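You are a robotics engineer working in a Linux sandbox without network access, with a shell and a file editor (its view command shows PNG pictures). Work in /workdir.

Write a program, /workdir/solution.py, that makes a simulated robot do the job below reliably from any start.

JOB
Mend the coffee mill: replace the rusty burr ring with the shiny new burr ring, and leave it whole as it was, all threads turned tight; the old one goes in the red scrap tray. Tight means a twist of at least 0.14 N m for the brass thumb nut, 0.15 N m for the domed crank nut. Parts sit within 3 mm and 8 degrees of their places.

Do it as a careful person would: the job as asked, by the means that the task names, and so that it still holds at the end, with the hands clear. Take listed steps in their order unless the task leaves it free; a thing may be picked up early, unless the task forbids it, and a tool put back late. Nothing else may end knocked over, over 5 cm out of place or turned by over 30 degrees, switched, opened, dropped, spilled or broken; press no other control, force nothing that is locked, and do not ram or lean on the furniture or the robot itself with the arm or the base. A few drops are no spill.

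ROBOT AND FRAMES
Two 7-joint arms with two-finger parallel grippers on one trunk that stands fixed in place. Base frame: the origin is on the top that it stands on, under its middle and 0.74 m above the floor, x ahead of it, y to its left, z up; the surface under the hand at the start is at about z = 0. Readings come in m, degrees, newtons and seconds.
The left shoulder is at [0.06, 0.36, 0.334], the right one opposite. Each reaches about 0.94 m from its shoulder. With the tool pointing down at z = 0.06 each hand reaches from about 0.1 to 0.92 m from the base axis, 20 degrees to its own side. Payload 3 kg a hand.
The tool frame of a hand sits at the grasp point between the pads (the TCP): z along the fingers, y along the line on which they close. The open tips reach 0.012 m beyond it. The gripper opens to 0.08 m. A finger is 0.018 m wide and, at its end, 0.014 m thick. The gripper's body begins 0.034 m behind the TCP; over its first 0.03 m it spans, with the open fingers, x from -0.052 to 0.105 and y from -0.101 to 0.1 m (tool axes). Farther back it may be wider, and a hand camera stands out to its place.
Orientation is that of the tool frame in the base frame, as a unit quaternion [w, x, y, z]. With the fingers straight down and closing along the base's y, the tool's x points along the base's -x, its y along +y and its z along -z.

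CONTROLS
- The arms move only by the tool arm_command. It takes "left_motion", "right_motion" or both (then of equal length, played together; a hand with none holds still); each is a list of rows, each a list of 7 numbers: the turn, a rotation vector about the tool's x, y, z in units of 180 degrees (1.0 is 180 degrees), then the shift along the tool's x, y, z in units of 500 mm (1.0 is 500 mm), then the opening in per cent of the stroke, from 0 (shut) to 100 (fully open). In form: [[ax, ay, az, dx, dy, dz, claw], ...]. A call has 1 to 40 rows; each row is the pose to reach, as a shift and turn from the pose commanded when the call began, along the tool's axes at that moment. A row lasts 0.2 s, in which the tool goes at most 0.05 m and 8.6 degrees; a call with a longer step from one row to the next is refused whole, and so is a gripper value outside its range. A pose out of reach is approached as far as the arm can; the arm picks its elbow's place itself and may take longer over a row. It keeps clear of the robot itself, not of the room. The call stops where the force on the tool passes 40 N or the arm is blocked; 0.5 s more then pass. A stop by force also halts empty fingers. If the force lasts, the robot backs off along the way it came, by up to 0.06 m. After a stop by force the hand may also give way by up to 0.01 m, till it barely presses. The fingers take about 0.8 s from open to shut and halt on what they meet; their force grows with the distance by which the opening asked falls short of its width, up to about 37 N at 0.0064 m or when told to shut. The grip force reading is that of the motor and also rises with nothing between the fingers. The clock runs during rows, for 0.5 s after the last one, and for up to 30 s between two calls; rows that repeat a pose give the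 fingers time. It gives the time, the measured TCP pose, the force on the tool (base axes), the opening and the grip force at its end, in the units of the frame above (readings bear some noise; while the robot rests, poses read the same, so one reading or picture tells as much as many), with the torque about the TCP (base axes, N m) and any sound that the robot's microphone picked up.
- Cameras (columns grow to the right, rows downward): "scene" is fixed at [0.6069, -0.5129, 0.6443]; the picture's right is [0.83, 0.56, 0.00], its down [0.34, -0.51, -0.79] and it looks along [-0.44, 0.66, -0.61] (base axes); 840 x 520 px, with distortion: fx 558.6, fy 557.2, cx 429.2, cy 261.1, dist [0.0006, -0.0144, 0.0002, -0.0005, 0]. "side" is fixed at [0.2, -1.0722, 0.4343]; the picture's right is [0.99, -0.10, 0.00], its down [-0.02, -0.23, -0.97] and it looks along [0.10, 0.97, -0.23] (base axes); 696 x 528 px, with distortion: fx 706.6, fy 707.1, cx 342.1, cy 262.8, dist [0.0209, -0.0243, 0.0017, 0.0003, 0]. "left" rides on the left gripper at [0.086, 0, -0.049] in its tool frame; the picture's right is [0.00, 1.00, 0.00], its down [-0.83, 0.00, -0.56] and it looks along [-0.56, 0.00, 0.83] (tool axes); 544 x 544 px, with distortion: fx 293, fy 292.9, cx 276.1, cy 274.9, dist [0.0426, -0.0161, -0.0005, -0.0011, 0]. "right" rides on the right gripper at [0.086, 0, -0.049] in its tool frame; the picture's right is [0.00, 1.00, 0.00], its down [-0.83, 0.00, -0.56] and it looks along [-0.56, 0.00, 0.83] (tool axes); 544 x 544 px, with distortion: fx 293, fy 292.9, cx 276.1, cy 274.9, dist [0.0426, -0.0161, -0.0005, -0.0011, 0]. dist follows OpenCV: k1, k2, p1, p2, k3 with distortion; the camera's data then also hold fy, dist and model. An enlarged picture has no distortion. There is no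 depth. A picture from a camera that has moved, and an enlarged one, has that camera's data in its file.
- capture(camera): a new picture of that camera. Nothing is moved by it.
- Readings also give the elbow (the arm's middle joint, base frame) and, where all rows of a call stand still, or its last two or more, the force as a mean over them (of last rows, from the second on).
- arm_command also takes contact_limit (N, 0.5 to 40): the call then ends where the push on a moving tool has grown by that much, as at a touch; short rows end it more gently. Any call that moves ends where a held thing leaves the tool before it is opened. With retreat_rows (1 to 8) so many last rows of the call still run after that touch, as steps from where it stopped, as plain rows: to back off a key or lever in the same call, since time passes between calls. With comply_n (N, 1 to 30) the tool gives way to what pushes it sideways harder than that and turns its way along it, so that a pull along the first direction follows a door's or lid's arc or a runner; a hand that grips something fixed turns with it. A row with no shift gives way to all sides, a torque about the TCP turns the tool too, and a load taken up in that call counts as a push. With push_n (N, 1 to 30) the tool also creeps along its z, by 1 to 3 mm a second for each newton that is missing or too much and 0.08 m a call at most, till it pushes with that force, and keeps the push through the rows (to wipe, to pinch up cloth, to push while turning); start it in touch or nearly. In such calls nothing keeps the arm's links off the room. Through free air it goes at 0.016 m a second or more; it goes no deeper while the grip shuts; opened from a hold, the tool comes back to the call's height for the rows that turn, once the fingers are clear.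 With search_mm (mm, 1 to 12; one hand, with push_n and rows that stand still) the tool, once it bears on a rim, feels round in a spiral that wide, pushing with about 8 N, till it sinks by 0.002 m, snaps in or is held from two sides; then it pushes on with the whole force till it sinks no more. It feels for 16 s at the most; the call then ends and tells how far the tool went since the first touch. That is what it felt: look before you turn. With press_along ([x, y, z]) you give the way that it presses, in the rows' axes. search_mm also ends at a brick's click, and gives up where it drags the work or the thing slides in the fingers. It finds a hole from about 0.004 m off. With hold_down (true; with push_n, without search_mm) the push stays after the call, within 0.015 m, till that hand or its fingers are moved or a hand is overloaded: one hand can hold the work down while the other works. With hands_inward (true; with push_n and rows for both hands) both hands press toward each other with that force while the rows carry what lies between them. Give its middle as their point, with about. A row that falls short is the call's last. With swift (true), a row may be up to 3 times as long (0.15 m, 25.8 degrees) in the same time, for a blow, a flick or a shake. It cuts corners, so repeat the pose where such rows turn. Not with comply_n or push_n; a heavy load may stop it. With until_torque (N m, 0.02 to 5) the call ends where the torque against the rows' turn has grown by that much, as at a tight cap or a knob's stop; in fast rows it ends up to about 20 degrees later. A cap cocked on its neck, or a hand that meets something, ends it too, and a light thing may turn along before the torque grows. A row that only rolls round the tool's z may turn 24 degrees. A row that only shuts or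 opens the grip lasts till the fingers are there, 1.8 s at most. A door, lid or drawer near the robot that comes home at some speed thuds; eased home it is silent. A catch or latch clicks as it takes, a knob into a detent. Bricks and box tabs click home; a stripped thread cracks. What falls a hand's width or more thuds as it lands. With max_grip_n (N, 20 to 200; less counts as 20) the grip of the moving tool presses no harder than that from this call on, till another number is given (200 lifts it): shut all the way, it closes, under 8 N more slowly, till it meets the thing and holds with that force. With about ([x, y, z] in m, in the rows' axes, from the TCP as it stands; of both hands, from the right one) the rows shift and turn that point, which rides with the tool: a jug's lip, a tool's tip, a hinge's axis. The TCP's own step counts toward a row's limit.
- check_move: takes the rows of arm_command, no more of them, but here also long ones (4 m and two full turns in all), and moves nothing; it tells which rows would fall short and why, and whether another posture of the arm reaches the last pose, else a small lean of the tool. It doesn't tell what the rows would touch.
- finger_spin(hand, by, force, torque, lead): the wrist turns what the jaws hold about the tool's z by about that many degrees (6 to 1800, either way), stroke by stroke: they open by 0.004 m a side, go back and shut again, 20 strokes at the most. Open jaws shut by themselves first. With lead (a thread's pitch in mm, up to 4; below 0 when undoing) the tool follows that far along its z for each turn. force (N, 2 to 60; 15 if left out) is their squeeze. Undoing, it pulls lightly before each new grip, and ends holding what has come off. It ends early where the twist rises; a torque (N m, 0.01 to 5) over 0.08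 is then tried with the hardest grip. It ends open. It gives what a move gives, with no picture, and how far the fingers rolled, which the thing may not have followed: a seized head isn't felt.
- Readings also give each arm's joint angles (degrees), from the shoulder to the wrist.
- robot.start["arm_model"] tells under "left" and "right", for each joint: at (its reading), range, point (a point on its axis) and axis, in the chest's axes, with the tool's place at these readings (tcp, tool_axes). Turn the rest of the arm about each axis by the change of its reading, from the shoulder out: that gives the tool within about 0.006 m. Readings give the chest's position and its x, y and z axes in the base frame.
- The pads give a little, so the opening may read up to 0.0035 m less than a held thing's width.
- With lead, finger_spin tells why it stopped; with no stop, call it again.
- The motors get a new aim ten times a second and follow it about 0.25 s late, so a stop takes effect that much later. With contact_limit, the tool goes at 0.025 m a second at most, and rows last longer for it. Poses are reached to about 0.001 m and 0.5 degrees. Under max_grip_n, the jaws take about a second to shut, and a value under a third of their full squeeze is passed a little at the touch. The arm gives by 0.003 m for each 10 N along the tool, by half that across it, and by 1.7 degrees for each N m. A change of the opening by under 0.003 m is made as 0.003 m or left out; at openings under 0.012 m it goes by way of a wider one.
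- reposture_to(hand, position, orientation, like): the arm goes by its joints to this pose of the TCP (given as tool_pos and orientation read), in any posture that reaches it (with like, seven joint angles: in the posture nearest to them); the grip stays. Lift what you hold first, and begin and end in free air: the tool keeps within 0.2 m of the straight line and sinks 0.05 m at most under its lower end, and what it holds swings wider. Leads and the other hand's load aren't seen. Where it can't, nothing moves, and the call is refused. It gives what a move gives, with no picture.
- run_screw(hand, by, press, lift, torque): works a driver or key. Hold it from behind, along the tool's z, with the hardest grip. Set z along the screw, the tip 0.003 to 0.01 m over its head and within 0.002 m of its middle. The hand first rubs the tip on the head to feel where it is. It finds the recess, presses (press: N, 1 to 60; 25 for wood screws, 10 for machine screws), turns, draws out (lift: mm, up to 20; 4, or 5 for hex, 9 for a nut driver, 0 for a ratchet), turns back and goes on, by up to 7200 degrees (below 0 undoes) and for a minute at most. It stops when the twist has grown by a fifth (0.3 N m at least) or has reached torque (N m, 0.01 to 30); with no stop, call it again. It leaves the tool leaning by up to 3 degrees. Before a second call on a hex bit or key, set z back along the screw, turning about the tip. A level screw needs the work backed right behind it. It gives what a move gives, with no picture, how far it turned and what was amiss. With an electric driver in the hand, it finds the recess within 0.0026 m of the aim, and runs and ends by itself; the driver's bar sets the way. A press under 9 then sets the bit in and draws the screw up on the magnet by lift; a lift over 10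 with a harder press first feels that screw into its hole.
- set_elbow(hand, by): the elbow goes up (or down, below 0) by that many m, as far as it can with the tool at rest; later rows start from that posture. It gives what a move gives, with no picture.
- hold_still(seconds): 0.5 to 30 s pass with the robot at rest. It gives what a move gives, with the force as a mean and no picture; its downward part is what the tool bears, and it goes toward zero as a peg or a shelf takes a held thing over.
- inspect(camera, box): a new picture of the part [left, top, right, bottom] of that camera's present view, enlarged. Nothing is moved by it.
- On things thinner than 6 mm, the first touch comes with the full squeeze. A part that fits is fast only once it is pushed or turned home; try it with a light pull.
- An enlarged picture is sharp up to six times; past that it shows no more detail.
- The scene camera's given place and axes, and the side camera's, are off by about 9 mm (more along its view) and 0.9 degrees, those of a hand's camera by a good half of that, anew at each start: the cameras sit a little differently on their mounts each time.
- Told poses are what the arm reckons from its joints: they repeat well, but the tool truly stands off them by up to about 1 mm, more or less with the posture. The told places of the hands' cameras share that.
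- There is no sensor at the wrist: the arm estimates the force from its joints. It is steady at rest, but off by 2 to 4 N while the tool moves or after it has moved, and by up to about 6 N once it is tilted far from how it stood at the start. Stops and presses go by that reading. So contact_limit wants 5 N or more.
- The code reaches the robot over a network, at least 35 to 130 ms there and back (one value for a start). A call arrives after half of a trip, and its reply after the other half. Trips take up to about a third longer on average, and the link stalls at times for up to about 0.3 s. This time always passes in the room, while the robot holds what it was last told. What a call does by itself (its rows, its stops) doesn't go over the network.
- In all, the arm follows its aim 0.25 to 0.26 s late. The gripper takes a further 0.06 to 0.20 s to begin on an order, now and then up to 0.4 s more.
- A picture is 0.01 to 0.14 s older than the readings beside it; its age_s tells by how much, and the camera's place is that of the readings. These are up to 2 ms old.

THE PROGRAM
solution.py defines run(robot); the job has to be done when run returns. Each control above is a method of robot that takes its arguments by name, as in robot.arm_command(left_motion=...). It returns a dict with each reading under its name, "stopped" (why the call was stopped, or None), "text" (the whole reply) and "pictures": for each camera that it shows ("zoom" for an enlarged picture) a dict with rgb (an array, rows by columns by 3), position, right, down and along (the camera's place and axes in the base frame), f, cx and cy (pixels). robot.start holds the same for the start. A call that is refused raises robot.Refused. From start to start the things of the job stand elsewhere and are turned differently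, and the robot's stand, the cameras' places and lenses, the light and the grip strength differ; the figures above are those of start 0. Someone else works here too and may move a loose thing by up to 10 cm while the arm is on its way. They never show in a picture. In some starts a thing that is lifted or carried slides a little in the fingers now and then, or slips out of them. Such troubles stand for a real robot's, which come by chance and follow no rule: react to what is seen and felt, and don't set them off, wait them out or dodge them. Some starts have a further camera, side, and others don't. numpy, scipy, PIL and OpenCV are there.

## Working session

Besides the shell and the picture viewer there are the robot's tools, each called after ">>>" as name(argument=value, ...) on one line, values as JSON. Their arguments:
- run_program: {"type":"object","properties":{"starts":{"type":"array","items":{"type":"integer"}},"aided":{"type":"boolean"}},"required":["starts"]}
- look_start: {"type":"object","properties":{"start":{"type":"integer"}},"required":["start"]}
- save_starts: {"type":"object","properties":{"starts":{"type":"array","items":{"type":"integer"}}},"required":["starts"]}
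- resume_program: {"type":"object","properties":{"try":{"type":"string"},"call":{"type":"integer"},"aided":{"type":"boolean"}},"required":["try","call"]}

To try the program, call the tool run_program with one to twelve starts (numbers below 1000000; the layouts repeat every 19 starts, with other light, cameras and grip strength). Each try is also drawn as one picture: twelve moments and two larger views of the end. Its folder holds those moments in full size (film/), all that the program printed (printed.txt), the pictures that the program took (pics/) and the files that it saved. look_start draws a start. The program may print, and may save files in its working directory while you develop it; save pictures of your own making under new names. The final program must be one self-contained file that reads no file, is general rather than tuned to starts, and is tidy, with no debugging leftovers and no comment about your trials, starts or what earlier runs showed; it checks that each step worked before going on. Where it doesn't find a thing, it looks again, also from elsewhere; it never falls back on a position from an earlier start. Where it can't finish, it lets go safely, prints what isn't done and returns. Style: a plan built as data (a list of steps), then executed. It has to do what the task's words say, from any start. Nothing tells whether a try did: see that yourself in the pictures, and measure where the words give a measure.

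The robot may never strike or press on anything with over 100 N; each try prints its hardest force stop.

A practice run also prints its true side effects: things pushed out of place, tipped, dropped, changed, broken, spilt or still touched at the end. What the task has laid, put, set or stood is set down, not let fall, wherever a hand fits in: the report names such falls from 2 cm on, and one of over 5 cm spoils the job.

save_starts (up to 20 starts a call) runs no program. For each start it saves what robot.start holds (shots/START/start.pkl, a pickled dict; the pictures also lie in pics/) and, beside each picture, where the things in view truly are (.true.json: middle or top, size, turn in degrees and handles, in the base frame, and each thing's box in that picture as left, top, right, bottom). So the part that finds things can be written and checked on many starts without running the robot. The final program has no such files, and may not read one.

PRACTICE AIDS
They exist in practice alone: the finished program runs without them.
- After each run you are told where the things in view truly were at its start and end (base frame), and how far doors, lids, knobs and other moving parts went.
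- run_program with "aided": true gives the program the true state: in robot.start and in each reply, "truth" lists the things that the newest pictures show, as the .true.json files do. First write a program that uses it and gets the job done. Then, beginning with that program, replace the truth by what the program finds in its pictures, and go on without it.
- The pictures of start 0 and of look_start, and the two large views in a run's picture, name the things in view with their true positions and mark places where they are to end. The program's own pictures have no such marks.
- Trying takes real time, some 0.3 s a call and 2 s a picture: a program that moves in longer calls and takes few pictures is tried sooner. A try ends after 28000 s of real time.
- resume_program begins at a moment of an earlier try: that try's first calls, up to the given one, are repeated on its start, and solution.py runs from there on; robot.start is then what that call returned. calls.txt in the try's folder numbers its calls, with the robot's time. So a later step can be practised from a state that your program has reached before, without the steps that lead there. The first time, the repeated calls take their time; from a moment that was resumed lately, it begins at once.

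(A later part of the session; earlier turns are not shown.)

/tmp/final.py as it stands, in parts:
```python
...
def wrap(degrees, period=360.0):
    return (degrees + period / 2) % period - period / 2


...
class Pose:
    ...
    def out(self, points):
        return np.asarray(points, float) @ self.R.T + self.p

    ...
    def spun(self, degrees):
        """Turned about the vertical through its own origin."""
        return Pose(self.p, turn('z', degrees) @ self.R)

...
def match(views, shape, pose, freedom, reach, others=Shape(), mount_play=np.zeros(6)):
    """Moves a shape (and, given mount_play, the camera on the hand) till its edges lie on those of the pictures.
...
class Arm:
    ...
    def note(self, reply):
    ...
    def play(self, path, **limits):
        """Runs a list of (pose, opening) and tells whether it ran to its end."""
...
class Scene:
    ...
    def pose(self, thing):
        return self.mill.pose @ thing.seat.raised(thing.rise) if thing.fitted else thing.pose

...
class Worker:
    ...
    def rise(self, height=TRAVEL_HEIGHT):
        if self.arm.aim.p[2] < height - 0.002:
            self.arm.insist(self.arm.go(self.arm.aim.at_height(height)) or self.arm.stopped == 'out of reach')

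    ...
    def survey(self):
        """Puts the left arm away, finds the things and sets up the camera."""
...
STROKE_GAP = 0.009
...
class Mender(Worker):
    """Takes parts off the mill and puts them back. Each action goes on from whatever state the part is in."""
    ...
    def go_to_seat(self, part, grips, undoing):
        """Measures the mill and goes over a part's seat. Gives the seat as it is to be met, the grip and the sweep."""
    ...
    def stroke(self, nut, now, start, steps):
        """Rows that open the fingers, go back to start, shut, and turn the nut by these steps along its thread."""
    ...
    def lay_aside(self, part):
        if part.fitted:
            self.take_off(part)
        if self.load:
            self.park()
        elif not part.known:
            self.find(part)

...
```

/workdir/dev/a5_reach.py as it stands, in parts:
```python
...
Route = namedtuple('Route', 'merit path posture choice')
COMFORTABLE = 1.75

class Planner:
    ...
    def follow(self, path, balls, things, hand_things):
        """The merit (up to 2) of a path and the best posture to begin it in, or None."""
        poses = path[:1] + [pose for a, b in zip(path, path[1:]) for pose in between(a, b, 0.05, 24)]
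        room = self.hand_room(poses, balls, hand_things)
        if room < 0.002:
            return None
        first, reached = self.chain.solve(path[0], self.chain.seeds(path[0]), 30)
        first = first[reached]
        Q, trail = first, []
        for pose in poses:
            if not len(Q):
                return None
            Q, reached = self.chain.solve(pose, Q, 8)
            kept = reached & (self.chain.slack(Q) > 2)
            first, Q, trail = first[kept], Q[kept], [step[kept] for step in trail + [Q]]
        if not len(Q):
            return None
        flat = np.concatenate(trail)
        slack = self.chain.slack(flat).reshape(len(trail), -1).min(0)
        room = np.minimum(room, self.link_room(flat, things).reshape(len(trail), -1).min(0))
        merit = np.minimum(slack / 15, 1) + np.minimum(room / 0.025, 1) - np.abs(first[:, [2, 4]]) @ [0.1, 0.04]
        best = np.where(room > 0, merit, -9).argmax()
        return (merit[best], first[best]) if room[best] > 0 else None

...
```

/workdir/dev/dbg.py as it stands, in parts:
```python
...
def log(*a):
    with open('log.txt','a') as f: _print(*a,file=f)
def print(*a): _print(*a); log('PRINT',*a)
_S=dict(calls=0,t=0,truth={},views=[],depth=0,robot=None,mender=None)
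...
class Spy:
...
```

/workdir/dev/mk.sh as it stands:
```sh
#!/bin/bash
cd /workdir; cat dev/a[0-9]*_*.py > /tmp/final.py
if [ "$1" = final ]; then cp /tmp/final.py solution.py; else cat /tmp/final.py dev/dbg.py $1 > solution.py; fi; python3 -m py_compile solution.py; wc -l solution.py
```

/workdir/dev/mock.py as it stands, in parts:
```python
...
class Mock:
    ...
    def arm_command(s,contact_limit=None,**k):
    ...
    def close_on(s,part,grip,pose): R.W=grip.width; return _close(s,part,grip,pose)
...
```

```bash
cd /workdir; for r in 023 025 026; do echo == $r; cat runs/${r}_*/log.txt | sed -e 's/J\[[^]]*\]//' -e 's/err\[[^]]*\] \[[^]]*\]//' | cut -c1-240 | tail -16; done; sed -n '/^def main/,$p' runs/023_*/solution.py | tail -25
```

```text
== 023
spin 40 yaw-11.3 t609.4 p[0.2101 0.1929 0.1132]  F[ 0.1 -0.2  2.1] T[-0.18 -0.09 -0.03] w0.033   fingers rolled: 40.0 | strokes: 1
fingers rolled: 40.0 | strokes: 1 [('coffee', [0.273, 0.171, 0.087], -64.0), ('brass ', [0.209, 0.193, 0.103], 128.0)]
[('coffee', [0.273, 0.171, 0.087], -64.0), ('brass ', [0.209, 0.193, 0.103], 128.0)]
spin 90 yaw-61.8 t618.0 p[0.2097 0.192  0.1146]  F[ 1.3 -1.7  0.3] T[-0.01 -0.11 -0.12] w0.0339   fingers rolled: 90.0 | strokes: 2
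fingers rolled: 90.0 | strokes: 2 [('coffee', [0.273, 0.171, 0.087], -64.0), ('brass ', [0.209, 0.193, 0.103], 40.0)]
[('coffee', [0.273, 0.171, 0.087], -64.0), ('brass ', [0.209, 0.193, 0.103], 40.0)]
spin 90 yaw-61.7 t627.2 p[0.2094 0.1919 0.1144]  F[ 0.6 -1.4  0.6] T[ 0.14  0.08 -0.21] w0.0329   fingers rolled: 90.0 | strokes: 2
fingers rolled: 90.0 | strokes: 2 [('coffee', [0.273, 0.171, 0.087], -64.0), ('brass ', [0.209, 0.193, 0.103], -48.0)]
[('coffee', [0.273, 0.171, 0.087], -64.0), ('brass ', [0.209, 0.193, 0.103], -48.0)]
spin 90 yaw14.3 t640.1 p[0.2103 0.1935 0.1137]  F[0.3 0.6 1.3] T[-0.3   0.04 -0.17] w0.0329  the twist at the wrist rose to the torque asked for fingers rolled: 2.0 | strokes: 2 | stopped: the twist at the wrist rose to the torque asked for
fingers rolled: 2.0 | strokes: 2 | stopped: the twist at the wrist rose to the torque asked for [('coffee', [0.273, 0.171, 0.087], -64.0), ('brass ', [0.209, 0.193, 0.103], -58.0)]
[('coffee', [0.273, 0.171, 0.087], -64.0), ('brass ', [0.209, 0.193, 0.103], -58.0)]
spin 30 yaw-1.6 t647.5 p[0.211  0.1927 0.1136]  F[ 0.4 -1.4  1.1] T[ 0.01  0.14 -0.06] w0.0343   fingers rolled: 30.0 | strokes: 1
fingers rolled: 30.0 | strokes: 1 [('coffee', [0.273, 0.171, 0.087], -64.0), ('brass ', [0.209, 0.193, 0.103], -59.0)]
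[('coffee', [0.273, 0.171, 0.087], -64.0), ('brass ', [0.209, 0.193, 0.103], -59.0)]
== 025
ile "solution.py", line 580, in main
    A.grip(0.036); print(st(A)); z=0.1795; A.go(tool(c+z*UP,220),angle=23.9); A.grip(0.03)
                                           ~~~~^^^^^^^^^^^^^^^^^^^^^^^^^^^^^
  File "solution.py", line 499, in go
    return self.play([(pose, opening) for pose in between(self.aim, goal, shift, angle) + [goal] * rest], **limits)
           ~~~~~~~~~^^^^^^^^^^^^^^^^^^^^^^^^^^^^^^^^^^^^^^^^^^^^^^^^^^^^^^^^^^^^^^^^^^^^^^^^^^^^^^^^^^^^^^^^^^^^^^^
  File "solution.py", line 490, in play
    self.note(self.robot.arm_command(**self.rows(part), **limits))
              ~~~~~~~~~~~~~~~~~~~~~~^^^^^^^^^^^^^^^^^^^^^^^^^^^^^
           ~~~~~~~~~~~~^^
Refused: row 1 steps farther than a row can; nothing moved

== 026
0 False z0.1790 T -0.17 -0.06 -0.07 d 0.01 F[ 0.5 -1.3  0.8] lag-101.8 [('coffee', [0.273, 0.171, 0.087], -64.0, 0), ('mill c', [0.291, 0.134, 0.163], -64.0, 5), ('domed ', [0.273, 0.171, 0.176], 42.0, 0)] right  713.3
1 True z0.1786 T -0.13 -0.08 -0.05 d -0.03 F[-3.8 -7.5  5.8] lag179.7 [('coffee', [0.273, 0.171, 0.087], -64.0, 0), ('mill c', [0.291, 0.134, 0.163], -64.0, 5), ('domed ', [0.273, 0.171, 0.176], -125.0, 0)] right  720.4
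2 True z0.1781 T 0.03 -0.05 -0.04 d -0.01 F[-3.9 -5.2  1.2] lag179.6 [('coffee', [0.273, 0.171, 0.087], -64.0, 0), ('mill c', [0.291, 0.134, 0.163], -64.0, 5), ('domed ', [0.273, 0.171, 0.175], 67.0, 0)] right  727.1
3 True z0.1776 T -0.11 -0.09 -0.07 d -0.02 F[-2.5 -5.8  1.6] lag179.9 [('coffee', [0.273, 0.171, 0.087], -64.0, 0), ('mill c', [0.291, 0.134, 0.163], -64.0, 5), ('domed ', [0.273, 0.171, 0.175], -101.0, 0)] right  734.5
4 True z0.1772 T 0.07 0.01 0.00 d 0.01 F[-2.7 -3.1  0.7] lag179.8 [('coffee', [0.273, 0.171, 0.087], -64.0, 0), ('mill c', [0.291, 0.134, 0.163], -64.0, 5), ('domed ', [0.273, 0.171, 0.175], 92.0, 0)] right  741.1
5 False z0.1767 T -0.09 -0.02 -0.09 d 0.07 F[ 0.6 -3.   1.7] lag-139.6 [('coffee', [0.273, 0.171, 0.087], -64.0, 0), ('mill c', [0.291, 0.134, 0.163], -64.0, 5), ('domed ', [0.273, 0.171, 0.174], -35.0, 0)] right  747.7
6 False z0.1763 T -0.14 -0.06 -0.06 d 0.00 F[-0.4 -1.4  1.1] lag-81.1 [('coffee', [0.273, 0.171, 0.087], -64.0, 0), ('mill c', [0.291, 0.134, 0.163], -64.0, 5), ('domed ', [0.273, 0.171, 0.174], -103.0, 0)] right  753.2
7 True z0.1758 T -0.04 -0.05 -0.02 d -0.03 F[-2.3 -6.8  1.5] lag179.7 [('coffee', [0.273, 0.171, 0.087], -64.0, 0), ('mill c', [0.291, 0.134, 0.163], -64.0, 5), ('domed ', [0.273, 0.171, 0.174], 90.0, 0)] right  758.8
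8 True z0.1753 T -0.02 -0.05 -0.09 d 0.04 F[-2.7 -4.   1.5] lag179.9 [('coffee', [0.273, 0.171, 0.087], -64.0, 0), ('mill c', [0.291, 0.134, 0.163], -64.0, 5), ('domed ', [0.273, 0.171, 0.173], -79.0, 0)] right  766.6
9 False z0.1749 T -0.05 -0.03 0.04 d -0.07 F[ 0.5 -2.7 -0.1] lag-154.2 [('coffee', [0.273, 0.171, 0.087], -64.0, 0), ('mill c', [0.291, 0.134, 0.163], -64.0, 5), ('domed ', [0.273, 0.171, 0.173], 140.0, 0)] right  773.9
10 True z0.1744 T 0.02 -0.10 -0.04 d -0.06 F[-2.6 -1.8  2.1] lag-179.9 [('coffee', [0.273, 0.171, 0.087], -64.0, 0), ('mill c', [0.291, 0.134, 0.164], -64.0, 4), ('domed ', [0.273, 0.171, 0.172], -27.0, 0)] right  781.0
11 False z0.1740 T -0.05 -0.01 -0.02 d 0.01 F[ 0.6 -1.3  2.1] lag-111.9 [('coffee', [0.273, 0.171, 0.087], -64.0, 0), ('mill c', [0.291, 0.134, 0.164], -64.0, 4), ('domed ', [0.273, 0.171, 0.172], -127.0, 0)] right  788.2
12 True z0.1740 T -0.05 0.01 0.06 d -0.05 F[-3.  -2.8  1.3] lag179.8 [('coffee', [0.273, 0.171, 0.087], -64.0, 0), ('mill c', [0.291, 0.134, 0.164], -64.0, 3), ('domed ', [0.273, 0.171, 0.171], 66.0, 0)] right  795.9
13 False z0.1740 T -0.15 0.06 0.04 d 0.02 F[-0.6 -2.   2.2] lag-36.6 [('coffee', [0.273, 0.171, 0.087], -64.0, 0), ('mill c', [0.291, 0.134, 0.164], -64.0, 2), ('domed ', [0.273, 0.171, 0.171], 42.0, 0)] right  801.5
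def main(robot):
    robot=Resumed(robot); A=Arm(robot,'right'); S=c+0.068*heading(161); A.opening=0.03
    A.aim=tool(S+0.114*UP,208.5)
    robot.capture(camera='scene')
    for by in (40,90,90,90,30):
        A.note(robot.finger_spin(hand='right',by=by,force=20,torque=0.22,lead=1)); A.aim=A.pose
        show(A,f'spin {by} yaw{A.pose.yaw:.1f}'); print(extra(A.reply),st(A))
        A.go(tool(S+0.114*UP,208.5),0.03,angle=23.9); print(st(A))
```

```bash
cd /workdir; cat > dev/tw.py <<'E'
import re,sys,numpy as np
for run in sys.argv[1:]:
    L=open(run+'/log.txt').read().split('\n'); T={}; Tz=[]; out=[]; p=None; prev=None; box0=None
    for l in L:
        m=re.match(r'    #(\d+) t(\S+) (\S+) p(\[.*?\]) F.*? Tz(\S+) ',l)
        if m: p=np.array(eval(m[4])); Tz.append(float(m[5]))
        if l.startswith('        T'):
            for nm,v in re.findall(r'(\w+)(\[\(.*?\)\])',l): T[nm]=eval(v)
        if l.startswith('  screw_down'): out.append('\n  '+l[13:19]+':'); prev=None; box0=T['box'][0][1]
        m=re.match(r'  =twist (.*) (\d+)\S* -> (\S+)',l)
        if m:
            k='dome' if 'dome' in m[1] else 'thumb'; c,yaw,_=min(T[k],key=lambda x:np.linalg.norm(np.array(x[0])-p)); yaw-=T['box'][0][1]
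            d=Tz[-2]-Tz[-1]; turned='?' if prev is None else f'{(prev-yaw+180)%360-180:.0f}'; prev=yaw
            out.append(f"{turned}/{m[2]}:{d*100:.0f},{(2*float(m[3])-d)*100:.0f}")
        if l.startswith('  =confirm') and 'nut' in l: out.append(f"box{T['box'][0][1]-box0:+.0f}")
    print(run[-7:],' '.join(out))
E
python3 dev/tw.py runs/030_start{0,1,2,3,7,9}; for s in 0 1 2 3 7 9; do grep -m1 -o "grip[^.]*" runs/030_start$s/printed.txt; done
```

```text
_start0 
  first : ?/48:-20,-10 48/48:13,-24 49/48:-2,-24 29/48:18,9 0/24:7,14 1/24:11,0 0/48:18,5 0/24:7,9 1/48:20,10 0/24:11,0 0/48:24,-0 0/24:5,0 0/48:16,5 1/24:14,0 0/48:18,0 0/48:50,5 0/24:13,0 1/48:18,0 0/24:15,34 box-1
_start1 
  first : ?/48:3,0 49/48:-7,0 48/48:-3,0 33/48:0,0 1/48:16,0 0/48:14,0 0/48:13,0 1/48:11,0 0/48:17,6 0/24:8,0 1/48:16,0 0/48:20,9 0/24:6,30 box-1 
  second: ?/48:4,-0 48/48:-2,0 48/48:-1,0 30/48:11,6 7/48:12,0 1/48:14,6 0/24:7,6 0/48:6,0 0/48:7,34 1/24:-1,0 0/48:8,30 0/24:2,-0 0/48:15,-0 1/48:11,39 0/24:6,9 0/48:17,0 1/48:9,-0 0/48:17,9 0/24:13,34 box+0 
  domed : ?/48:-2,0 47/48:2,-0 48/48:3,0 47/48:7,0 34/48:18,15 6/24:4,33 box+0
_start2 
  first : ?/48:0,0 48/48:0,-6 48/48:1,0 36/48:12,15 7/24:13,7 0/24:12,7 0/24:15,8 1/24:13,7 
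  first : ?/48:20,0 0/24:9,7 1/48:14,30 0/24:8,0 0/48:10,0 1/48:17,0 0/48:21,27 1/24:18,7 box+0 
  second: ?/48:-1,-0 49/48:4,-30 48/48:5,0 32/48:4,-0 7/48:13,0 0/48:14,0 1/48:10,30 0/24:6,7 0/48:14,30 0/24:11,7 1/48:11,3 0/48:11,6 0/48:22,6 1/24:11,0 0/48:13,6 0/24:16,7 0/24:15,8 0/24:12,0 1/48:22,0 0/24:11,-0 0/48:17,36 1/24:14,7 box+0
_start3 
  first : ?/48:3,0 49/48:-2,0 48/48:-1,-0 36/48:19,13 6/24:19,34 box+0 
  second: ?/48:0,7 48/48:-9,-20 48/48:0,-0 27/48:16,8 2/24:26,34 box+0
_start7 
  first : ?/48:-2,0 48/48:0,0 47/48:2,-0 34/48:5,0 7/48:13,8 0/24:1,7 1/48:13,6 0/24:7,20 0/24:2,7 0/48:16,6 1/24:14,7 0/24:10,-0 -1/48:17,0 1/48:17,0 0/48:17,34 0/24:4,-0 1/48:21,0 0/24:19,34 box-1 
  second: ?/48:3,-36 48/48:-2,0 48/48:3,0 31/48:27,6 4/24:36,34 box+0
_start9 
  first : ?/48:-5,0 48/48:-10,0 48/48:1,7 47/48:16,27 3/24:29,34 box+0 
  second: ?/48:-2,0 48/48:-7,0 48/48:2,-7 48/48:14,0 13/48:23,0 0/24:21,-7 1/48:20,0 0/24:24,34 box+0
```

```bash
cd /workdir; cat > /tmp/e1.py <<'E'

def run(robot):
    R=Spy(robot); M=Mender(R); _S['mender']=M; arm=M.arm
    try:
        M.survey()
        for name,key in (('first thumb nut','thumb'),('domed nut','dome')):
            nut=M.scene.things[name]
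            seat,grip,sweep=M.go_to_seat(nut,nut.kind.grips,True); start=seat@grip.hold
            def ang():
                c,yaw,_=min(_S['truth'][key],key=lambda x:np.linalg.norm(np.array(x[0])-arm.pose.p)); b=_S['truth']['box'][0][1]
                return f"{wrap(yaw-b):.0f} (box {b:.0f} crank {wrap(_S['truth']['crank'][0][1]-b):.0f})"
            M.close_on(nut,grip,seat); log('X',name,'initial',ang())
            for force in (20,200,20,200):
                arm.play(M.stroke(nut,arm.aim,start,[10,10,10,10,6,0]),max_grip_n=200); nut.rise=0; log('X loosened',ang())
                arm.play([(arm.aim,grip.width+STROKE_GAP)],max_grip_n=force)
                for steps in ([20,12,7,4,2.5,2.5],[8]*6,[4]*10,[20,12,7,4,2.5,2.5]):
                    rows=M.stroke(nut,arm.aim,start.spun(48),-np.array(steps,float)); k=len(rows)-len(steps)
                    arm.play(rows[:k]+[rows[k-1]]*3); t0=arm.torque[2]
                    r=R.arm_command(**arm.rows(rows[k:])); arm.note(r); arm.aim,arm.opening=rows[-1]; t1=arm.torque[2]; gf=r['right_gripper_force']
                    arm.grip(grip.width+STROKE_GAP)
                    log('X',force,gf,steps[0],ang(),f'dT {t1-arm.torque[2]:.2f} rise {t1-t0:.2f}')
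            M.rise()
    except Exception: print('EXC',traceback.format_exc()[-700:])
E
dev/mk.sh /tmp/e1.py; (python3 dev/mock.py 0,1,2,4,5,6,7,8,9,10,11,12,13,14,15,16,17,18 > /tmp/mock1.txt 2>&1 &) ; sleep 1
```

```text
1395 solution.py
```

>>> run_program(starts=[0,1,2,7], aided=true)

```text
start 0: the program ran to its end; ended at 168 s after 114 calls; force stops 1, the hardest at 40 N; side effects: none; picture: runs/031_start0/film.png
truly, at the start (base frame, m): coffee mill box middle [0.241, 0.198, 0.087], turned -144.0 degrees; grounds drawer middle [0.231, 0.211, 0.031], turned -144.0 degrees; shiny new burr ring middle [0.106, 0.12, 0.011], turned -4.0 degrees; copper hopper middle [0.241, 0.198, 0.118], turned -99.0 degrees; mill crank middle [0.208, 0.175, 0.166], turned -144.0 degrees; brass thumb nut middle [0.23, 0.131, 0.103], turned -144.0 degrees; brass thumb nut middle [0.252, 0.266, 0.103], turned -144.0 degrees; domed crank nut middle [0.241, 0.198, 0.171], turned -144.0 degrees; scrap top [0.283, -0.126, 0.004], turned -125.0 degrees; leaflet middle [0.587, 0.307, 0.133], turned -70.0 degrees
truly, at the end (base frame, m): coffee mill box middle [0.186, 0.194, 0.087], turned -102.0 degrees; grounds drawer middle [0.166, 0.198, 0.031], turned -102.0 degrees; shiny new burr ring middle [0.103, 0.08, 0.011], turned -21.0 degrees; copper hopper middle [0.186, 0.194, 0.118], turned -57.0 degrees; mill crank middle [0.175, 0.156, 0.166], turned -107.0 degrees; brass thumb nut middle [0.223, 0.137, 0.103], turned -126.0 degrees; brass thumb nut middle [0.15, 0.252, 0.103], turned -102.0 degrees; domed crank nut middle [0.186, 0.194, 0.171], turned -44.0 degrees; rusty burr ring middle [0.186, 0.194, 0.093], turned -102.0 degrees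; scrap top [0.283, -0.126, 0.004], turned -125.0 degrees; leaflet middle [0.587, 0.307, 0.133], turned -70.0 degrees; red scrap tray middle [0.283, -0.126, 0.011], turned -125.0 degrees
EXC Traceback (most recent call last):
  File "solution.py", line 1380, in run
    seat,grip,sweep=M.go_to_seat(nut,nut.kind.grips,True); start=seat@grip.hold
                    ~~~~~~~~~~~~^^^^^^^^^^^^^^^^^^^^^^^^^
  File "solution.py", line 983, in go_to_seat
    self.measure(mill, looks)
    ~~~~~~~~~~~~^^^^^^^^^^^^^
  File "solution.py", line 877, in measure
    raise Trouble(f'the {thing.name} is not where it was')
<run_path>.Trouble: the coffee mill is not where it was

start 1: the program ran to its end; ended at 100 s after 76 calls; force stops 2, the hardest at 40 N; side effects: cm nut0 is still touched; cm hopper is still touched; picture: runs/031_start1/film.png
truly, at the start (base frame, m): coffee mill box middle [0.21, 0.128, 0.087], turned -113.0 degrees; grounds drawer middle [0.195, 0.134, 0.031], turned -113.0 degrees; shiny new burr ring middle [0.19, -0.068, 0.011], turned -121.0 degrees; copper hopper middle [0.21, 0.128, 0.118], turned -68.0 degrees; mill crank middle [0.194, 0.091, 0.166], turned -113.0 degrees; brass thumb nut middle [0.235, 0.065, 0.103], turned -113.0 degrees; brass thumb nut middle [0.184, 0.191, 0.103], turned -113.0 degrees; domed crank nut middle [0.21, 0.128, 0.171], turned -113.0 degrees; scrap top [0.334, -0.085, 0.004], turned 10.0 degrees; leaflet middle [0.653, 0.033, 0.133], turned -90.0 degrees
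truly, at the end (base frame, m): coffee mill box middle [0.163, 0.051, 0.087], turned -40.0 degrees; grounds drawer middle [0.15, 0.035, 0.031], turned -40.0 degrees; shiny new burr ring middle [0.199, -0.076, 0.011], turned -139.0 degrees; copper hopper middle [0.163, 0.051, 0.118], turned 5.0 degrees; mill crank middle [0.194, 0.026, 0.166], turned -39.0 degrees; brass thumb nut middle [0.231, 0.057, 0.103], turned -62.0 degrees; brass thumb nut middle [0.095, 0.045, 0.103], turned -40.0 degrees; domed crank nut middle [0.163, 0.051, 0.171], turned -11.0 degrees; rusty burr ring middle [0.163, 0.05, 0.093], turned -40.0 degrees; scrap top [0.334, -0.085, 0.004], turned 10.0 degrees; red scrap tray middle [0.334, -0.085, 0.011], turned 10.0 degrees; leaflet middle [0.653, 0.033, 0.133], turned -90.0 degrees
EXC Traceback (most recent call last):
  File "solution.py", line 1390, in run
    arm.play(rows[:k]+[rows[k-1]]*3); t0=arm.torque[2]
    ~~~~~~~~^^^^^^^^^^^^^^^^^^^^^^^^
  File "solution.py", line 638, in play
    self.note(self.robot.arm_command(**self.rows(part), **limits))
              ~~~~~~~~~~~~~~~~~~~~~~^^^^^^^^^^^^^^^^^^^^^^^^^^^^^
  File "solution.py", line 1312, in g
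    try: r=f(**k)
           ~^^^^^
           ~~~~~~~~~~~~^^
Refused: row 2 steps farther than a row can; nothing moved

start 2: the program ran to its end; ended at 87 s after 67 calls; force stops 1, the hardest at 40 N; side effects: cm hopper is still touched; picture: runs/031_start2/film.png
truly, at the start (base frame, m): coffee mill box middle [0.399, 0.042, 0.087], turned -89.0 degrees; grounds drawer middle [0.383, 0.042, 0.031], turned -89.0 degrees; shiny new burr ring middle [0.293, -0.081, 0.011], turned -68.0 degrees; copper hopper middle [0.399, 0.042, 0.118], turned -44.0 degrees; mill crank middle [0.4, 0.002, 0.166], turned -89.0 degrees; brass thumb nut middle [0.448, -0.005, 0.103], turned -89.0 degrees; brass thumb nut middle [0.35, 0.089, 0.103], turned -89.0 degrees; domed crank nut middle [0.399, 0.042, 0.171], turned -89.0 degrees; rusty burr ring middle [0.399, 0.042, 0.093], turned -89.0 degrees; scrap top [0.176, -0.129, 0.004], turned -72.0 degrees; leaflet middle [0.603, 0.057, 0.133], turned -86.0 degrees
truly, at the end (base frame, m): coffee mill box middle [0.38, 0.018, 0.087], turned -63.0 degrees; grounds drawer middle [0.364, 0.009, 0.031], turned -64.0 degrees; shiny new burr ring middle [0.293, -0.081, 0.011], turned -68.0 degrees; copper hopper middle [0.38, 0.018, 0.118], turned -18.0 degrees; mill crank middle [0.396, -0.02, 0.166], turned -67.0 degrees; brass thumb nut middle [0.444, -0.003, 0.103], turned -72.0 degrees; brass thumb nut middle [0.315, 0.039, 0.103], turned -63.0 degrees; domed crank nut middle [0.38, 0.018, 0.171], turned -40.0 degrees; rusty burr ring middle [0.379, 0.017, 0.093], turned -63.0 degrees; scrap top [0.176, -0.129, 0.004], turned -72.0 degrees; leaflet middle [0.603, 0.057, 0.133], turned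 -86.0 degrees; red scrap tray middle [0.176, -0.129, 0.011], turned -72.0 degrees
EXC Traceback (most recent call last):
  File "solution.py", line 1390, in run
    arm.play(rows[:k]+[rows[k-1]]*3); t0=arm.torque[2]
    ~~~~~~~~^^^^^^^^^^^^^^^^^^^^^^^^
  File "solution.py", line 638, in play
    self.note(self.robot.arm_command(**self.rows(part), **limits))
              ~~~~~~~~~~~~~~~~~~~~~~^^^^^^^^^^^^^^^^^^^^^^^^^^^^^
  File "solution.py", line 1312, in g
    try: r=f(**k)
           ~^^^^^
           ~~~~~~~~~~~~^^
Refused: row 2 steps farther than a row can; nothing moved

start 7: the program ran to its end; ended at 188 s after 124 calls; force stops 0; side effects: none; picture: runs/031_start7/film.png
truly, at the start (base frame, m): coffee mill box middle [0.359, 0.208, 0.087], turned -77.0 degrees; grounds drawer middle [0.344, 0.204, 0.031], turned -77.0 degrees; shiny new burr ring middle [0.286, 0.073, 0.011], turned -162.0 degrees; copper hopper middle [0.359, 0.208, 0.118], turned -32.0 degrees; mill crank middle [0.368, 0.168, 0.166], turned -77.0 degrees; brass thumb nut middle [0.417, 0.171, 0.103], turned -77.0 degrees; brass thumb nut middle [0.302, 0.244, 0.103], turned -77.0 degrees; domed crank nut middle [0.359, 0.208, 0.171], turned -77.0 degrees; rusty burr ring middle [0.359, 0.208, 0.093], turned -77.0 degrees; scrap top [0.138, 0.01, 0.004], turned 162.0 degrees; leaflet middle [0.587, 0.208, 0.133], turned -97.0 degrees
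truly, at the end (base frame, m): coffee mill box middle [0.365, 0.135, 0.087], turned -28.0 degrees; grounds drawer middle [0.354, 0.113, 0.031], turned -28.0 degrees; shiny new burr ring middle [0.287, 0.031, 0.011], turned 148.0 degrees; copper hopper middle [0.365, 0.135, 0.118], turned 17.0 degrees; mill crank middle [0.4, 0.115, 0.165], turned -28.0 degrees; brass thumb nut middle [0.43, 0.154, 0.103], turned -51.0 degrees; brass thumb nut middle [0.299, 0.115, 0.103], turned -28.0 degrees; domed crank nut middle [0.365, 0.135, 0.171], turned 52.0 degrees; rusty burr ring middle [0.365, 0.135, 0.093], turned -29.0 degrees; scrap top [0.138, 0.01, 0.004], turned 162.0 degrees; leaflet middle [0.587, 0.208, 0.133], turned -97.0 degrees; red scrap tray middle [0.138, 0.01, 0.011], turned 162.0 degrees
EXC Traceback (most recent call last):
  File "solution.py", line 1380, in run
    seat,grip,sweep=M.go_to_seat(nut,nut.kind.grips,True); start=seat@grip.hold
                    ~~~~~~~~~~~~^^^^^^^^^^^^^^^^^^^^^^^^^
  File "solution.py", line 983, in go_to_seat
    self.measure(mill, looks)
    ~~~~~~~~~~~~^^^^^^^^^^^^^
  File "solution.py", line 877, in measure
    raise Trouble(f'the {thing.name} is not where it was')
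<run_path>.Trouble: the coffee mill is not where it was
```

```bash
cd /workdir; for s in 0 1 2 7; do echo == $s; grep "^X" runs/031_start$s/log.txt; done | cut -c1-100; sed -n '/^X first/,$p' runs/031_start7/log.txt | grep "#" | head -24 | cut -c1-150; cat /tmp/mock1.txt
```

```text
== 0
X first thumb nut initial 0 (box -144 crank 0)
X loosened 6 (box -107 crank 0)
X 20 18.1 20 -3 (box -118 crank 1) dT 0.49 rise 2.02
X 20 17.8 8 -4 (box -118 crank -1) dT 0.04 rise 1.08
X 20 17.6 4 -6 (box -107 crank -5) dT 0.29 rise 1.91
X 20 18.0 20 -8 (box -105 crank -3) dT 0.27 rise 0.20
X loosened 10 (box -81 crank -3)
X 200 37.0 20 -10 (box -104 crank -4) dT 0.81 rise 0.78
X 200 36.7 8 -16 (box -103 crank -4) dT 0.12 rise 1.21
X 200 37.4 4 -21 (box -97 crank -5) dT 0.35 rise 1.19
X 200 36.9 20 -24 (box -109 crank -8) dT 0.42 rise 0.81
X loosened -18 (box -89 crank -7)
X 20 17.2 20 -18 (box -102 crank -7) dT 0.16 rise 1.88
X 20 17.2 8 -17 (box -101 crank -6) dT 0.26 rise 1.20
X 20 17.9 4 -18 (box -91 crank -10) dT 0.33 rise 1.54
X 20 18.1 20 -18 (box -102 crank -8) dT 0.33 rise 1.09
X loosened 5 (box -80 crank -8)
X 200 37.0 20 -11 (box -102 crank -8) dT 0.40 rise 1.23
X 200 37.0 8 -16 (box -103 crank -7) dT 0.13 rise 0.79
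X 200 37.1 4 -20 (box -93 crank -6) dT 0.58 rise 1.80
X 200 37.1 20 -23 (box -106 crank -4) dT 0.53 rise 1.14
== 1
X first thumb nut initial 0 (box -113 crank 0)
X loosened 7 (box -77 crank 0)
X 20 18.9 20 -2 (box -93 crank 3) dT 0.55 rise 1.70
X 20 20.1 8 -4 (box -74 crank 1) dT -0.06 rise 0.10
X 20 20.2 4 -8 (box -59 crank 2) dT 0.33 rise 1.61
X 20 18.8 20 -10 (box -63 crank -2) dT 0.42 rise 1.57
X loosened 12 (box -46 crank -3)
X 200 35.0 20 -8 (box -46 crank -3) dT -0.01 rise 0.26
X 200 34.9 8 -20 (box -44 crank 2) dT 0.16 rise 1.68
X 200 34.7 4 -22 (box -40 crank 1) dT 1.04 rise 0.97
== 2
X first thumb nut initial 0 (box -89 crank 1)
X loosened 7 (box -50 crank 0)
X 20 17.8 20 -4 (box -65 crank 1) dT 0.34 rise 1.57
X 20 18.5 8 -7 (box -63 crank -2) dT 0.22 rise 1.39
X 20 18.4 4 -7 (box -57 crank -4) dT 0.82 rise 0.91
X 20 17.9 20 -9 (box -65 crank -1) dT 0.36 rise 2.02
X loosened -9 (box -63 crank -4)
== 7
X first thumb nut initial 0 (box -77 crank 0)
X loosened 5 (box -39 crank 1)
X 20 17.6 20 -3 (box -51 crank 1) dT 0.18 rise 1.53
X 20 17.8 8 -5 (box -41 crank -9) dT 0.33 rise 1.84
X 20 17.5 4 -7 (box -39 crank -4) dT 0.43 rise 1.70
X 20 19.3 20 -7 (box -46 crank -8) dT 0.46 rise 1.39
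X loosened 15 (box -22 crank -8)
X 200 27.5 20 40 (box -22 crank -7) dT -0.16 rise 0.64
X 200 40.4 8 53 (box -34 crank -2) dT 0.44 rise 1.39
X 200 40.0 4 27 (box -30 crank -2) dT 0.52 rise 1.38
X 200 40.0 20 26 (box -38 crank -4) dT 0.46 rise 1.13
X loosened 46 (box -15 crank -3)
X 20 18.6 20 19 (box -31 crank -5) dT 0.67 rise 1.39
X 20 19.9 8 -1 (box -36 crank -2) dT 0.46 rise 0.70
X 20 19.9 4 -4 (box -21 crank -4) dT 0.41 rise 1.57
X 20 30.5 20 -6 (box -20 crank -11) dT -0.05 rise 0.11
X loosened -6 (box 6 crank -9)
X 200 30.5 20 -4 (box -9 crank -8) dT 0.09 rise 0.97
X 200 31.0 8 -12 (box -14 crank -8) dT 0.03 rise 0.78
X 200 39.8 4 -20 (box -18 crank -2) dT 0.09 rise 0.77
X 200 39.9 20 -23 (box -28 crank 0) dT 0.33 rise 1.41
    #61 t69.6 arm9 p[0.4157, 0.1708, 0.1166] F[-4.9, -3.3, 6.0] Tz-0.5 w0.0205 J[53, 32, 4, 107, -4, 42, -86]  
    #62 t71.1 arm1 p[0.4156, 0.1708, 0.1169] F[0.6, 0.1, 0.1] Tz-0.06 w0.0296 J[53, 32, 4, 107, -4, 42, -86]  
    #63 t73.5 arm6 p[0.4136, 0.172, 0.1165] F[-9.2, -2.3, 6.4] Tz-0.28 w0.0213 J[52, 32, 4, 107, -4, 42, -89]  
    #64 t75.3 arm6 p[0.4163, 0.1685, 0.1175] F[-5.1, -12.8, 7.8] Tz1.25 w0.0209 J[57, 31, -1, 108, 4, 40, -50]  
    #65 t76.4 arm1 p[0.418, 0.1671, 0.117] F[-0.9, -13.5, 6.8] Tz1.07 w0.03 J[57, 32, -2, 108, 4, 41, -49]  
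    #66 t79.2 arm8 p[0.4133, 0.1701, 0.1165] F[-8.9, -5.6, 6.3] Tz-0.1 w0.0209 J[51, 32, 5, 107, -4, 42, -89]  
    #67 t81.6 arm6 p[0.4215, 0.1646, 0.1227] F[1.0, -24.2, 20.2] Tz1.74 w0.0186 J[57, 32, -2, 106, 6, 44, -53]  
    #68 t82.7 arm1 p[0.4225, 0.1652, 0.1241] F[5.2, -21.3, 21.0] Tz1.41 w0.0285 J[57, 31, -2, 107, 5, 42, -52]  
    #69 t85.5 arm8 p[0.4143, 0.1701, 0.1158] F[-8.9, -6.6, 6.7] Tz-0.04 w0.0213 J[51, 32, 6, 107, -5, 42, -89]  
    #70 t88.1 arm10 p[0.4177, 0.1662, 0.119] F[-2.5, -19.7, 11.5] Tz1.66 w0.0213 J[55, 32, 0, 107, 4, 43, -59]  
    #71 t89.2 arm1 p[0.4209, 0.1662, 0.1205] F[2.8, -18.2, 14.7] Tz1.23 w0.03 J[56, 31, -1, 107, 3, 42, -58]  
    #72 t92.0 arm7 p[0.4133, 0.169, 0.1157] F[-10.0, -8.5, 7.5] Tz-0.08 w0.0213 J[50, 32, 6, 107, -5, 42, -89]  
    #73 t93.9 arm6 p[0.4162, 0.1684, 0.1182] F[-5.0, -12.6, 11.9] Tz1.31 w0.0205 J[57, 31, -2, 108, 4, 41, -50]  
    #74 t95.0 arm1 p[0.4176, 0.168, 0.1193] F[-2.2, -13.9, 12.7] Tz0.85 w0.03 J[58, 31, -2, 108, 4, 41, -49]  
    #75 t97.9 arm9 p[0.4172, 0.1719, 0.1177] F[-2.6, -0.3, 6.7] Tz-0.68 w0.0182 J[53, 32, 4, 107, -4, 41, -86]  
    #76 t99.5 arm1 p[0.4172, 0.1719, 0.1178] F[-0.7, -0.3, -0.7] Tz-0.13 w0.0304 J[53, 32, 4, 107, -5, 41, -86]  
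    #77 t101.8 arm6 p[0.4157, 0.1737, 0.1169] F[-2.9, 5.1, 4.1] Tz-0.48 w0.0198 J[52, 32, 5, 107, -4, 41, -88]  
    #78 t103.1 arm6 p[0.4212, 0.1674, 0.1179] F[2.4, -1.3, 0.2] Tz0.16 w0.0 J[54, 32, 1, 107, 0, 41, -65] stopped in row 3 (right hand): the held thin
    #79 t104.3 arm1 p[0.4215, 0.1669, 0.118] F[1.3, -4.0, 1.3] Tz0.32 w0.03 J[54, 32, 1, 107, 0, 42, -65]  
    #80 t106.8 arm8 p[0.4187, 0.171, 0.1199] F[-2.0, 8.6, 2.2] Tz-0.27 w0.0201 J[46, 32, 11, 107, -8, 41, -106]  
    #81 t108.6 arm6 p[0.419, 0.166, 0.1191] F[-4.2, -8.3, 3.7] Tz1.12 w0.0201 J[52, 31, 3, 108, 1, 41, -68]  
    #82 t109.7 arm1 p[0.4225, 0.1642, 0.118] F[1.6, -11.0, 1.9] Tz0.68 w0.0304 J[53, 31, 2, 108, 0, 41, -66]  
    #83 t112.2 arm8 p[0.4175, 0.1671, 0.1172] F[-8.0, -4.9, 1.5] Tz-0.24 w0.0201 J[47, 32, 10, 107, -7, 42, -107]  
    #84 t114.8 arm10 p[0.4188, 0.1651, 0.1176] F[-4.7, -8.5, 1.7] Tz1.14 w0.0201 J[51, 32, 5, 107, 0, 42, -75]  
0 sim 870s cpu 15s pics 82 swings 32 [(0.53, 'fit new burr ring'), (1.08, 'fit new burr ring'), (1.18, 'scrap rusty burr ring')] (0.033, 'take hopper')
1 sim 875s cpu 15s pics 82 swings 32 [(0.46, 'fit new burr ring'), (1.14, 'fit new burr ring'), (1.34, 'scrap rusty burr ring')] (0.029, 'screw second thumb nut')
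     OUT OF REACH [0.399 0.042 0.176] 91 [[108.  18. -58. 131.  23.  42.  99.]]
FAIL 2 screw domed nut the right arm was stopped: out of reach
2 sim 802s cpu 9s pics 76 swings 30 [(1.17, 'scrap rusty burr ring'), (1.33, 'fit new burr ring'), (1.75, 'screw domed nut')] (0.041, 'fit hopper')
FAIL 4 fit new burr ring the hand finds no way there
4 sim 421s cpu 5s pics 37 swings 18 [(1.41, 'scrap rusty burr ring'), (1.77, 'take domed nut'), (1.86, 'take second thumb nut')] (0.046, 'take crank')
5 sim 897s cpu 17s pics 82 swings 32 [(1.08, 'screw second thumb nut'), (1.15, 'fit new burr ring'), (1.32, 'take second thumb nut')] (0.03, 'take second thumb nut')
FAIL 6 fit new burr ring the hand finds no way there
6 sim 419s cpu 6s pics 37 swings 18 [(1.23, 'scrap rusty burr ring'), (1.7, 'take first thumb nut'), (1.78, 'take second thumb nut')] (0.033, 'take hopper')
7 sim 877s cpu 15s pics 81 swings 32 [(0.91, 'fit new burr ring'), (1.04, 'fit new burr ring'), (1.22, 'scrap rusty burr ring')] (0.031, 'scrap rusty burr ring')
     OUT OF REACH [0.259 0.105 0.178] 112 [[126.  13. -59. 135.  18.  39.  98.]]
FAIL 8 screw domed nut the right arm was stopped: out of reach
8 sim 827s cpu 21s pics 81 swings 32 [(0.09, 'fit new burr ring'), (1.22, 'scrap rusty burr ring'), (1.61, 'screw domed nut')] (0.038, 'fit crank')
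     OUT OF REACH [0.185 0.121 0.26 ] 138 [[-64.   1. 140. 136.  -1.  45. 118.]]
     OUT OF REACH [0.185 0.121 0.26 ] 138 [[-64.   1. 140. 136.  -1.  45. 118.]]
     OUT OF REACH [0.185 0.121 0.26 ] 138 [[-64.   1. 140. 136.  -1.  45. 118.]]
     OUT OF REACH [0.185 0.121 0.26 ] 138 [[-64.   1. 140. 136.  -1.  45. 118.]]
     OUT OF REACH [0.185 0.121 0.26 ] 138 [[-64.   1. 140. 136.  -1.  45. 118.]]
     OUT OF REACH [0.185 0.121 0.26 ] 138 [[-64.   1. 140. 136.  -1.  45. 118.]]
     OUT OF REACH [0.185 0.121 0.26 ] 138 [[-64.   1. 140. 136.  -1.  45. 118.]]
     OUT OF REACH [0.185 0.121 0.26 ] 138 [[-64.   1. 140. 136.  -1.  45. 118.]]
FAIL 9 take domed nut the hand finds no way there
9 sim 114s cpu 3s pics 11 swings 15 [(1.66, 'take domed nut'), (1.72, 'take domed nut'), (1.75, 'take domed nut')] (0.057, 'find None')
     OUT OF REACH [0.136 0.149 0.26 ] 118 [[ -18.    4.  100.  131.   -5.   50. -193.]]
FAIL 10 fit hopper the right arm was stopped: out of reach
10 sim 491s cpu 10s pics 46 swings 22 [(1.14, 'take second thumb nut'), (1.16, 'scrap rusty burr ring'), (1.81, 'fit hopper')] (0.034, 'take hopper')
FAIL 11 take second thumb nut the hand finds no way there
11 sim 263s cpu 5s pics 23 swings 12 [(1.78, 'find None'), (1.94, 'take crank'), (1.98, 'find None')] (0.034, 'take crank')
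12 sim 850s cpu 13s pics 77 swings 30 [(0.79, 'scrap rusty burr ring'), (0.93, 'screw second thumb nut'), (0.93, 'take second thumb nut')] (0.033, 'take second thumb nut')
     OUT OF REACH [0.19  0.123 0.202] 133 [[-66.  -4. 141. 136.   4.  41.  95.]]
FAIL 13 take domed nut the right arm was stopped: out of reach
13 sim 113s cpu 1s pics 11 swings 7 [(1.86, 'take domed nut'), (1.98, 'find None'), (1.99, 'find None')] (0.055, 'take domed nut')
     OUT OF REACH [0.171 0.028 0.178] 116 [[ 19. -15.  58. 154.  22.  36.  98.]]
FAIL 14 take domed nut the right arm was stopped: out of reach
14 sim 89s cpu 1s pics 10 swings 7 [(1.8, 'take domed nut'), (1.98, 'find None'), (1.99, 'find None')] (0.052, 'take domed nut')
15 sim 871s cpu 11s pics 77 swings 30 [(0.65, 'screw second thumb nut'), (0.66, 'take second thumb nut'), (1.26, 'scrap rusty burr ring')] (0.03, 'fit hopper')
     OUT OF REACH [0.202 0.122 0.177] 123 [[128.  11. -54. 136.  14.  38.  97.]]
FAIL 16 screw domed nut the right arm was stopped: out of reach
16 sim 795s cpu 9s pics 76 swings 30 [(1.2, 'scrap rusty burr ring'), (1.68, 'fit new burr ring'), (1.71, 'fit new burr ring')] (0.035, 'fit hopper')
17 sim 874s cpu 13s pics 81 swings 32 [(0.39, 'fit new burr ring'), (1.15, 'scrap rusty burr ring'), (1.18, 'fit new burr ring')] (0.032, 'fit new burr ring')
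     OUT OF REACH [0.225 0.08  0.177] 120 [[-36.  -6. 106. 143.   9.  36.  99.]]
FAIL 18 take domed nut the right arm was stopped: out of reach
18 sim 74s cpu 1s pics 10 swings 7 [(1.86, 'take domed nut'), (1.98, 'find None'), (1.98, 'find None')] (0.055, 'take domed nut')
```

```bash
cd /workdir; python3 - <<'E'
s=open('/tmp/e1.py').read()
s=s.replace("(('first thumb nut','thumb'),('domed nut','dome')):\n","(('domed nut','dome'),('first thumb nut','thumb')):\n            if key=='thumb': arm.play([(arm.aim,0.03)],max_grip_n=200); M.lay_aside(M.scene.things['domed nut']); M.lay_aside(M.scene.things['crank'])\n")
s=s.replace("for force in (20,200,20,200)","for force in (20,200,26)")
open('/tmp/e1.py','w').write(s)
E
sed -i 's/^COMFORTABLE = 1.75/COMFORTABLE = 1.87/; s/@ \[0.1, 0.04\]/@ [0.35, 0.1]/' dev/a5_reach.py; dev/mk.sh /tmp/e1.py; (python3 dev/mock.py 2,8,9,10,13,14,16,18 > /tmp/mock1.txt 2>&1 &) ; sleep 1
```

```text
1396 solution.py
```

>>> run_program(starts=[0,2,7], aided=true)

```text
start 0: the program ran to its end; ended at 359 s after 211 calls; force stops 0; side effects: none; picture: runs/032_start0/film.png
truly, at the start (base frame, m): coffee mill box middle [0.241, 0.198, 0.087], turned -144.0 degrees; grounds drawer middle [0.231, 0.211, 0.031], turned -144.0 degrees; shiny new burr ring middle [0.106, 0.12, 0.011], turned -4.0 degrees; copper hopper middle [0.241, 0.198, 0.118], turned -99.0 degrees; mill crank middle [0.208, 0.175, 0.166], turned -144.0 degrees; brass thumb nut middle [0.23, 0.131, 0.103], turned -144.0 degrees; brass thumb nut middle [0.252, 0.266, 0.103], turned -144.0 degrees; domed crank nut middle [0.241, 0.198, 0.171], turned -144.0 degrees; scrap top [0.283, -0.126, 0.004], turned -125.0 degrees; leaflet middle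 [0.587, 0.307, 0.133], turned -70.0 degrees
truly, at the end (base frame, m): coffee mill box middle [0.241, 0.197, 0.087], turned -144.0 degrees; grounds drawer middle [0.231, 0.21, 0.031], turned -144.0 degrees; shiny new burr ring middle [0.106, 0.12, 0.011], turned -4.0 degrees; copper hopper middle [0.241, 0.197, 0.118], turned -99.0 degrees; mill crank middle [0.447, -0.165, 0.019], turned -120.0 degrees; brass thumb nut middle [0.23, 0.13, 0.103], turned -160.0 degrees; brass thumb nut middle [0.251, 0.264, 0.103], turned -144.0 degrees; domed crank nut middle [0.448, 0.184, 0.01], turned -117.0 degrees; rusty burr ring middle [0.241, 0.196, 0.093], turned -144.0 degrees; scrap top [0.283, -0.126, 0.004], turned -125.0 degrees; red scrap tray middle [0.283, -0.126, 0.011], turned -125.0 degrees; leaflet middle [0.587, 0.307, 0.133], turned -70.0 degrees

start 2: the program ran to its end; ended at 366 s after 211 calls; force stops 0; side effects: none; picture: runs/032_start2/film.png
truly, at the start (base frame, m): coffee mill box middle [0.399, 0.042, 0.087], turned -89.0 degrees; grounds drawer middle [0.383, 0.042, 0.031], turned -89.0 degrees; shiny new burr ring middle [0.293, -0.081, 0.011], turned -68.0 degrees; copper hopper middle [0.399, 0.042, 0.118], turned -44.0 degrees; mill crank middle [0.4, 0.002, 0.166], turned -89.0 degrees; brass thumb nut middle [0.448, -0.005, 0.103], turned -89.0 degrees; brass thumb nut middle [0.35, 0.089, 0.103], turned -89.0 degrees; domed crank nut middle [0.399, 0.042, 0.171], turned -89.0 degrees; rusty burr ring middle [0.399, 0.042, 0.093], turned -89.0 degrees; scrap top [0.176, -0.129, 0.004], turned -72.0 degrees; leaflet middle [0.603, 0.057, 0.133], turned -86.0 degrees
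truly, at the end (base frame, m): coffee mill box middle [0.399, 0.041, 0.087], turned -90.0 degrees; grounds drawer middle [0.383, 0.041, 0.031], turned -90.0 degrees; shiny new burr ring middle [0.293, -0.081, 0.011], turned -68.0 degrees; copper hopper middle [0.399, 0.041, 0.118], turned -45.0 degrees; mill crank middle [0.184, 0.136, 0.019], turned -60.0 degrees; brass thumb nut middle [0.447, -0.007, 0.103], turned -108.0 degrees; brass thumb nut middle [0.351, 0.089, 0.103], turned -90.0 degrees; domed crank nut middle [0.388, 0.221, 0.01], turned 59.0 degrees; rusty burr ring middle [0.398, 0.041, 0.093], turned -90.0 degrees; scrap top [0.176, -0.129, 0.004], turned -72.0 degrees; leaflet middle [0.603, 0.057, 0.133], turned -86.0 degrees; red scrap tray middle [0.176, -0.129, 0.011], turned -72.0 degrees

start 7: the program ran to its end; ended at 403 s after 233 calls; force stops 0; side effects: none; picture: runs/032_start7/film.png
truly, at the start (base frame, m): coffee mill box middle [0.359, 0.208, 0.087], turned -77.0 degrees; grounds drawer middle [0.344, 0.204, 0.031], turned -77.0 degrees; shiny new burr ring middle [0.286, 0.073, 0.011], turned -162.0 degrees; copper hopper middle [0.359, 0.208, 0.118], turned -32.0 degrees; mill crank middle [0.368, 0.168, 0.166], turned -77.0 degrees; brass thumb nut middle [0.417, 0.171, 0.103], turned -77.0 degrees; brass thumb nut middle [0.302, 0.244, 0.103], turned -77.0 degrees; domed crank nut middle [0.359, 0.208, 0.171], turned -77.0 degrees; rusty burr ring middle [0.359, 0.208, 0.093], turned -77.0 degrees; scrap top [0.138, 0.01, 0.004], turned 162.0 degrees; leaflet middle [0.587, 0.208, 0.133], turned -97.0 degrees
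truly, at the end (base frame, m): coffee mill box middle [0.359, 0.207, 0.087], turned -77.0 degrees; grounds drawer middle [0.344, 0.204, 0.031], turned -77.0 degrees; shiny new burr ring middle [0.286, 0.073, 0.011], turned -162.0 degrees; copper hopper middle [0.359, 0.207, 0.118], turned -32.0 degrees; mill crank middle [0.556, -0.115, 0.019], turned 151.0 degrees; brass thumb nut middle [0.417, 0.171, 0.103], turned -93.0 degrees; brass thumb nut middle [0.302, 0.244, 0.103], turned -77.0 degrees; domed crank nut middle [0.183, 0.161, 0.01], turned 61.0 degrees; rusty burr ring middle [0.36, 0.207, 0.093], turned -77.0 degrees; scrap top [0.138, 0.01, 0.004], turned 162.0 degrees; leaflet middle [0.587, 0.208, 0.133], turned -97.0 degrees; red scrap tray middle [0.138, 0.01, 0.011], turned 162.0 degrees
```

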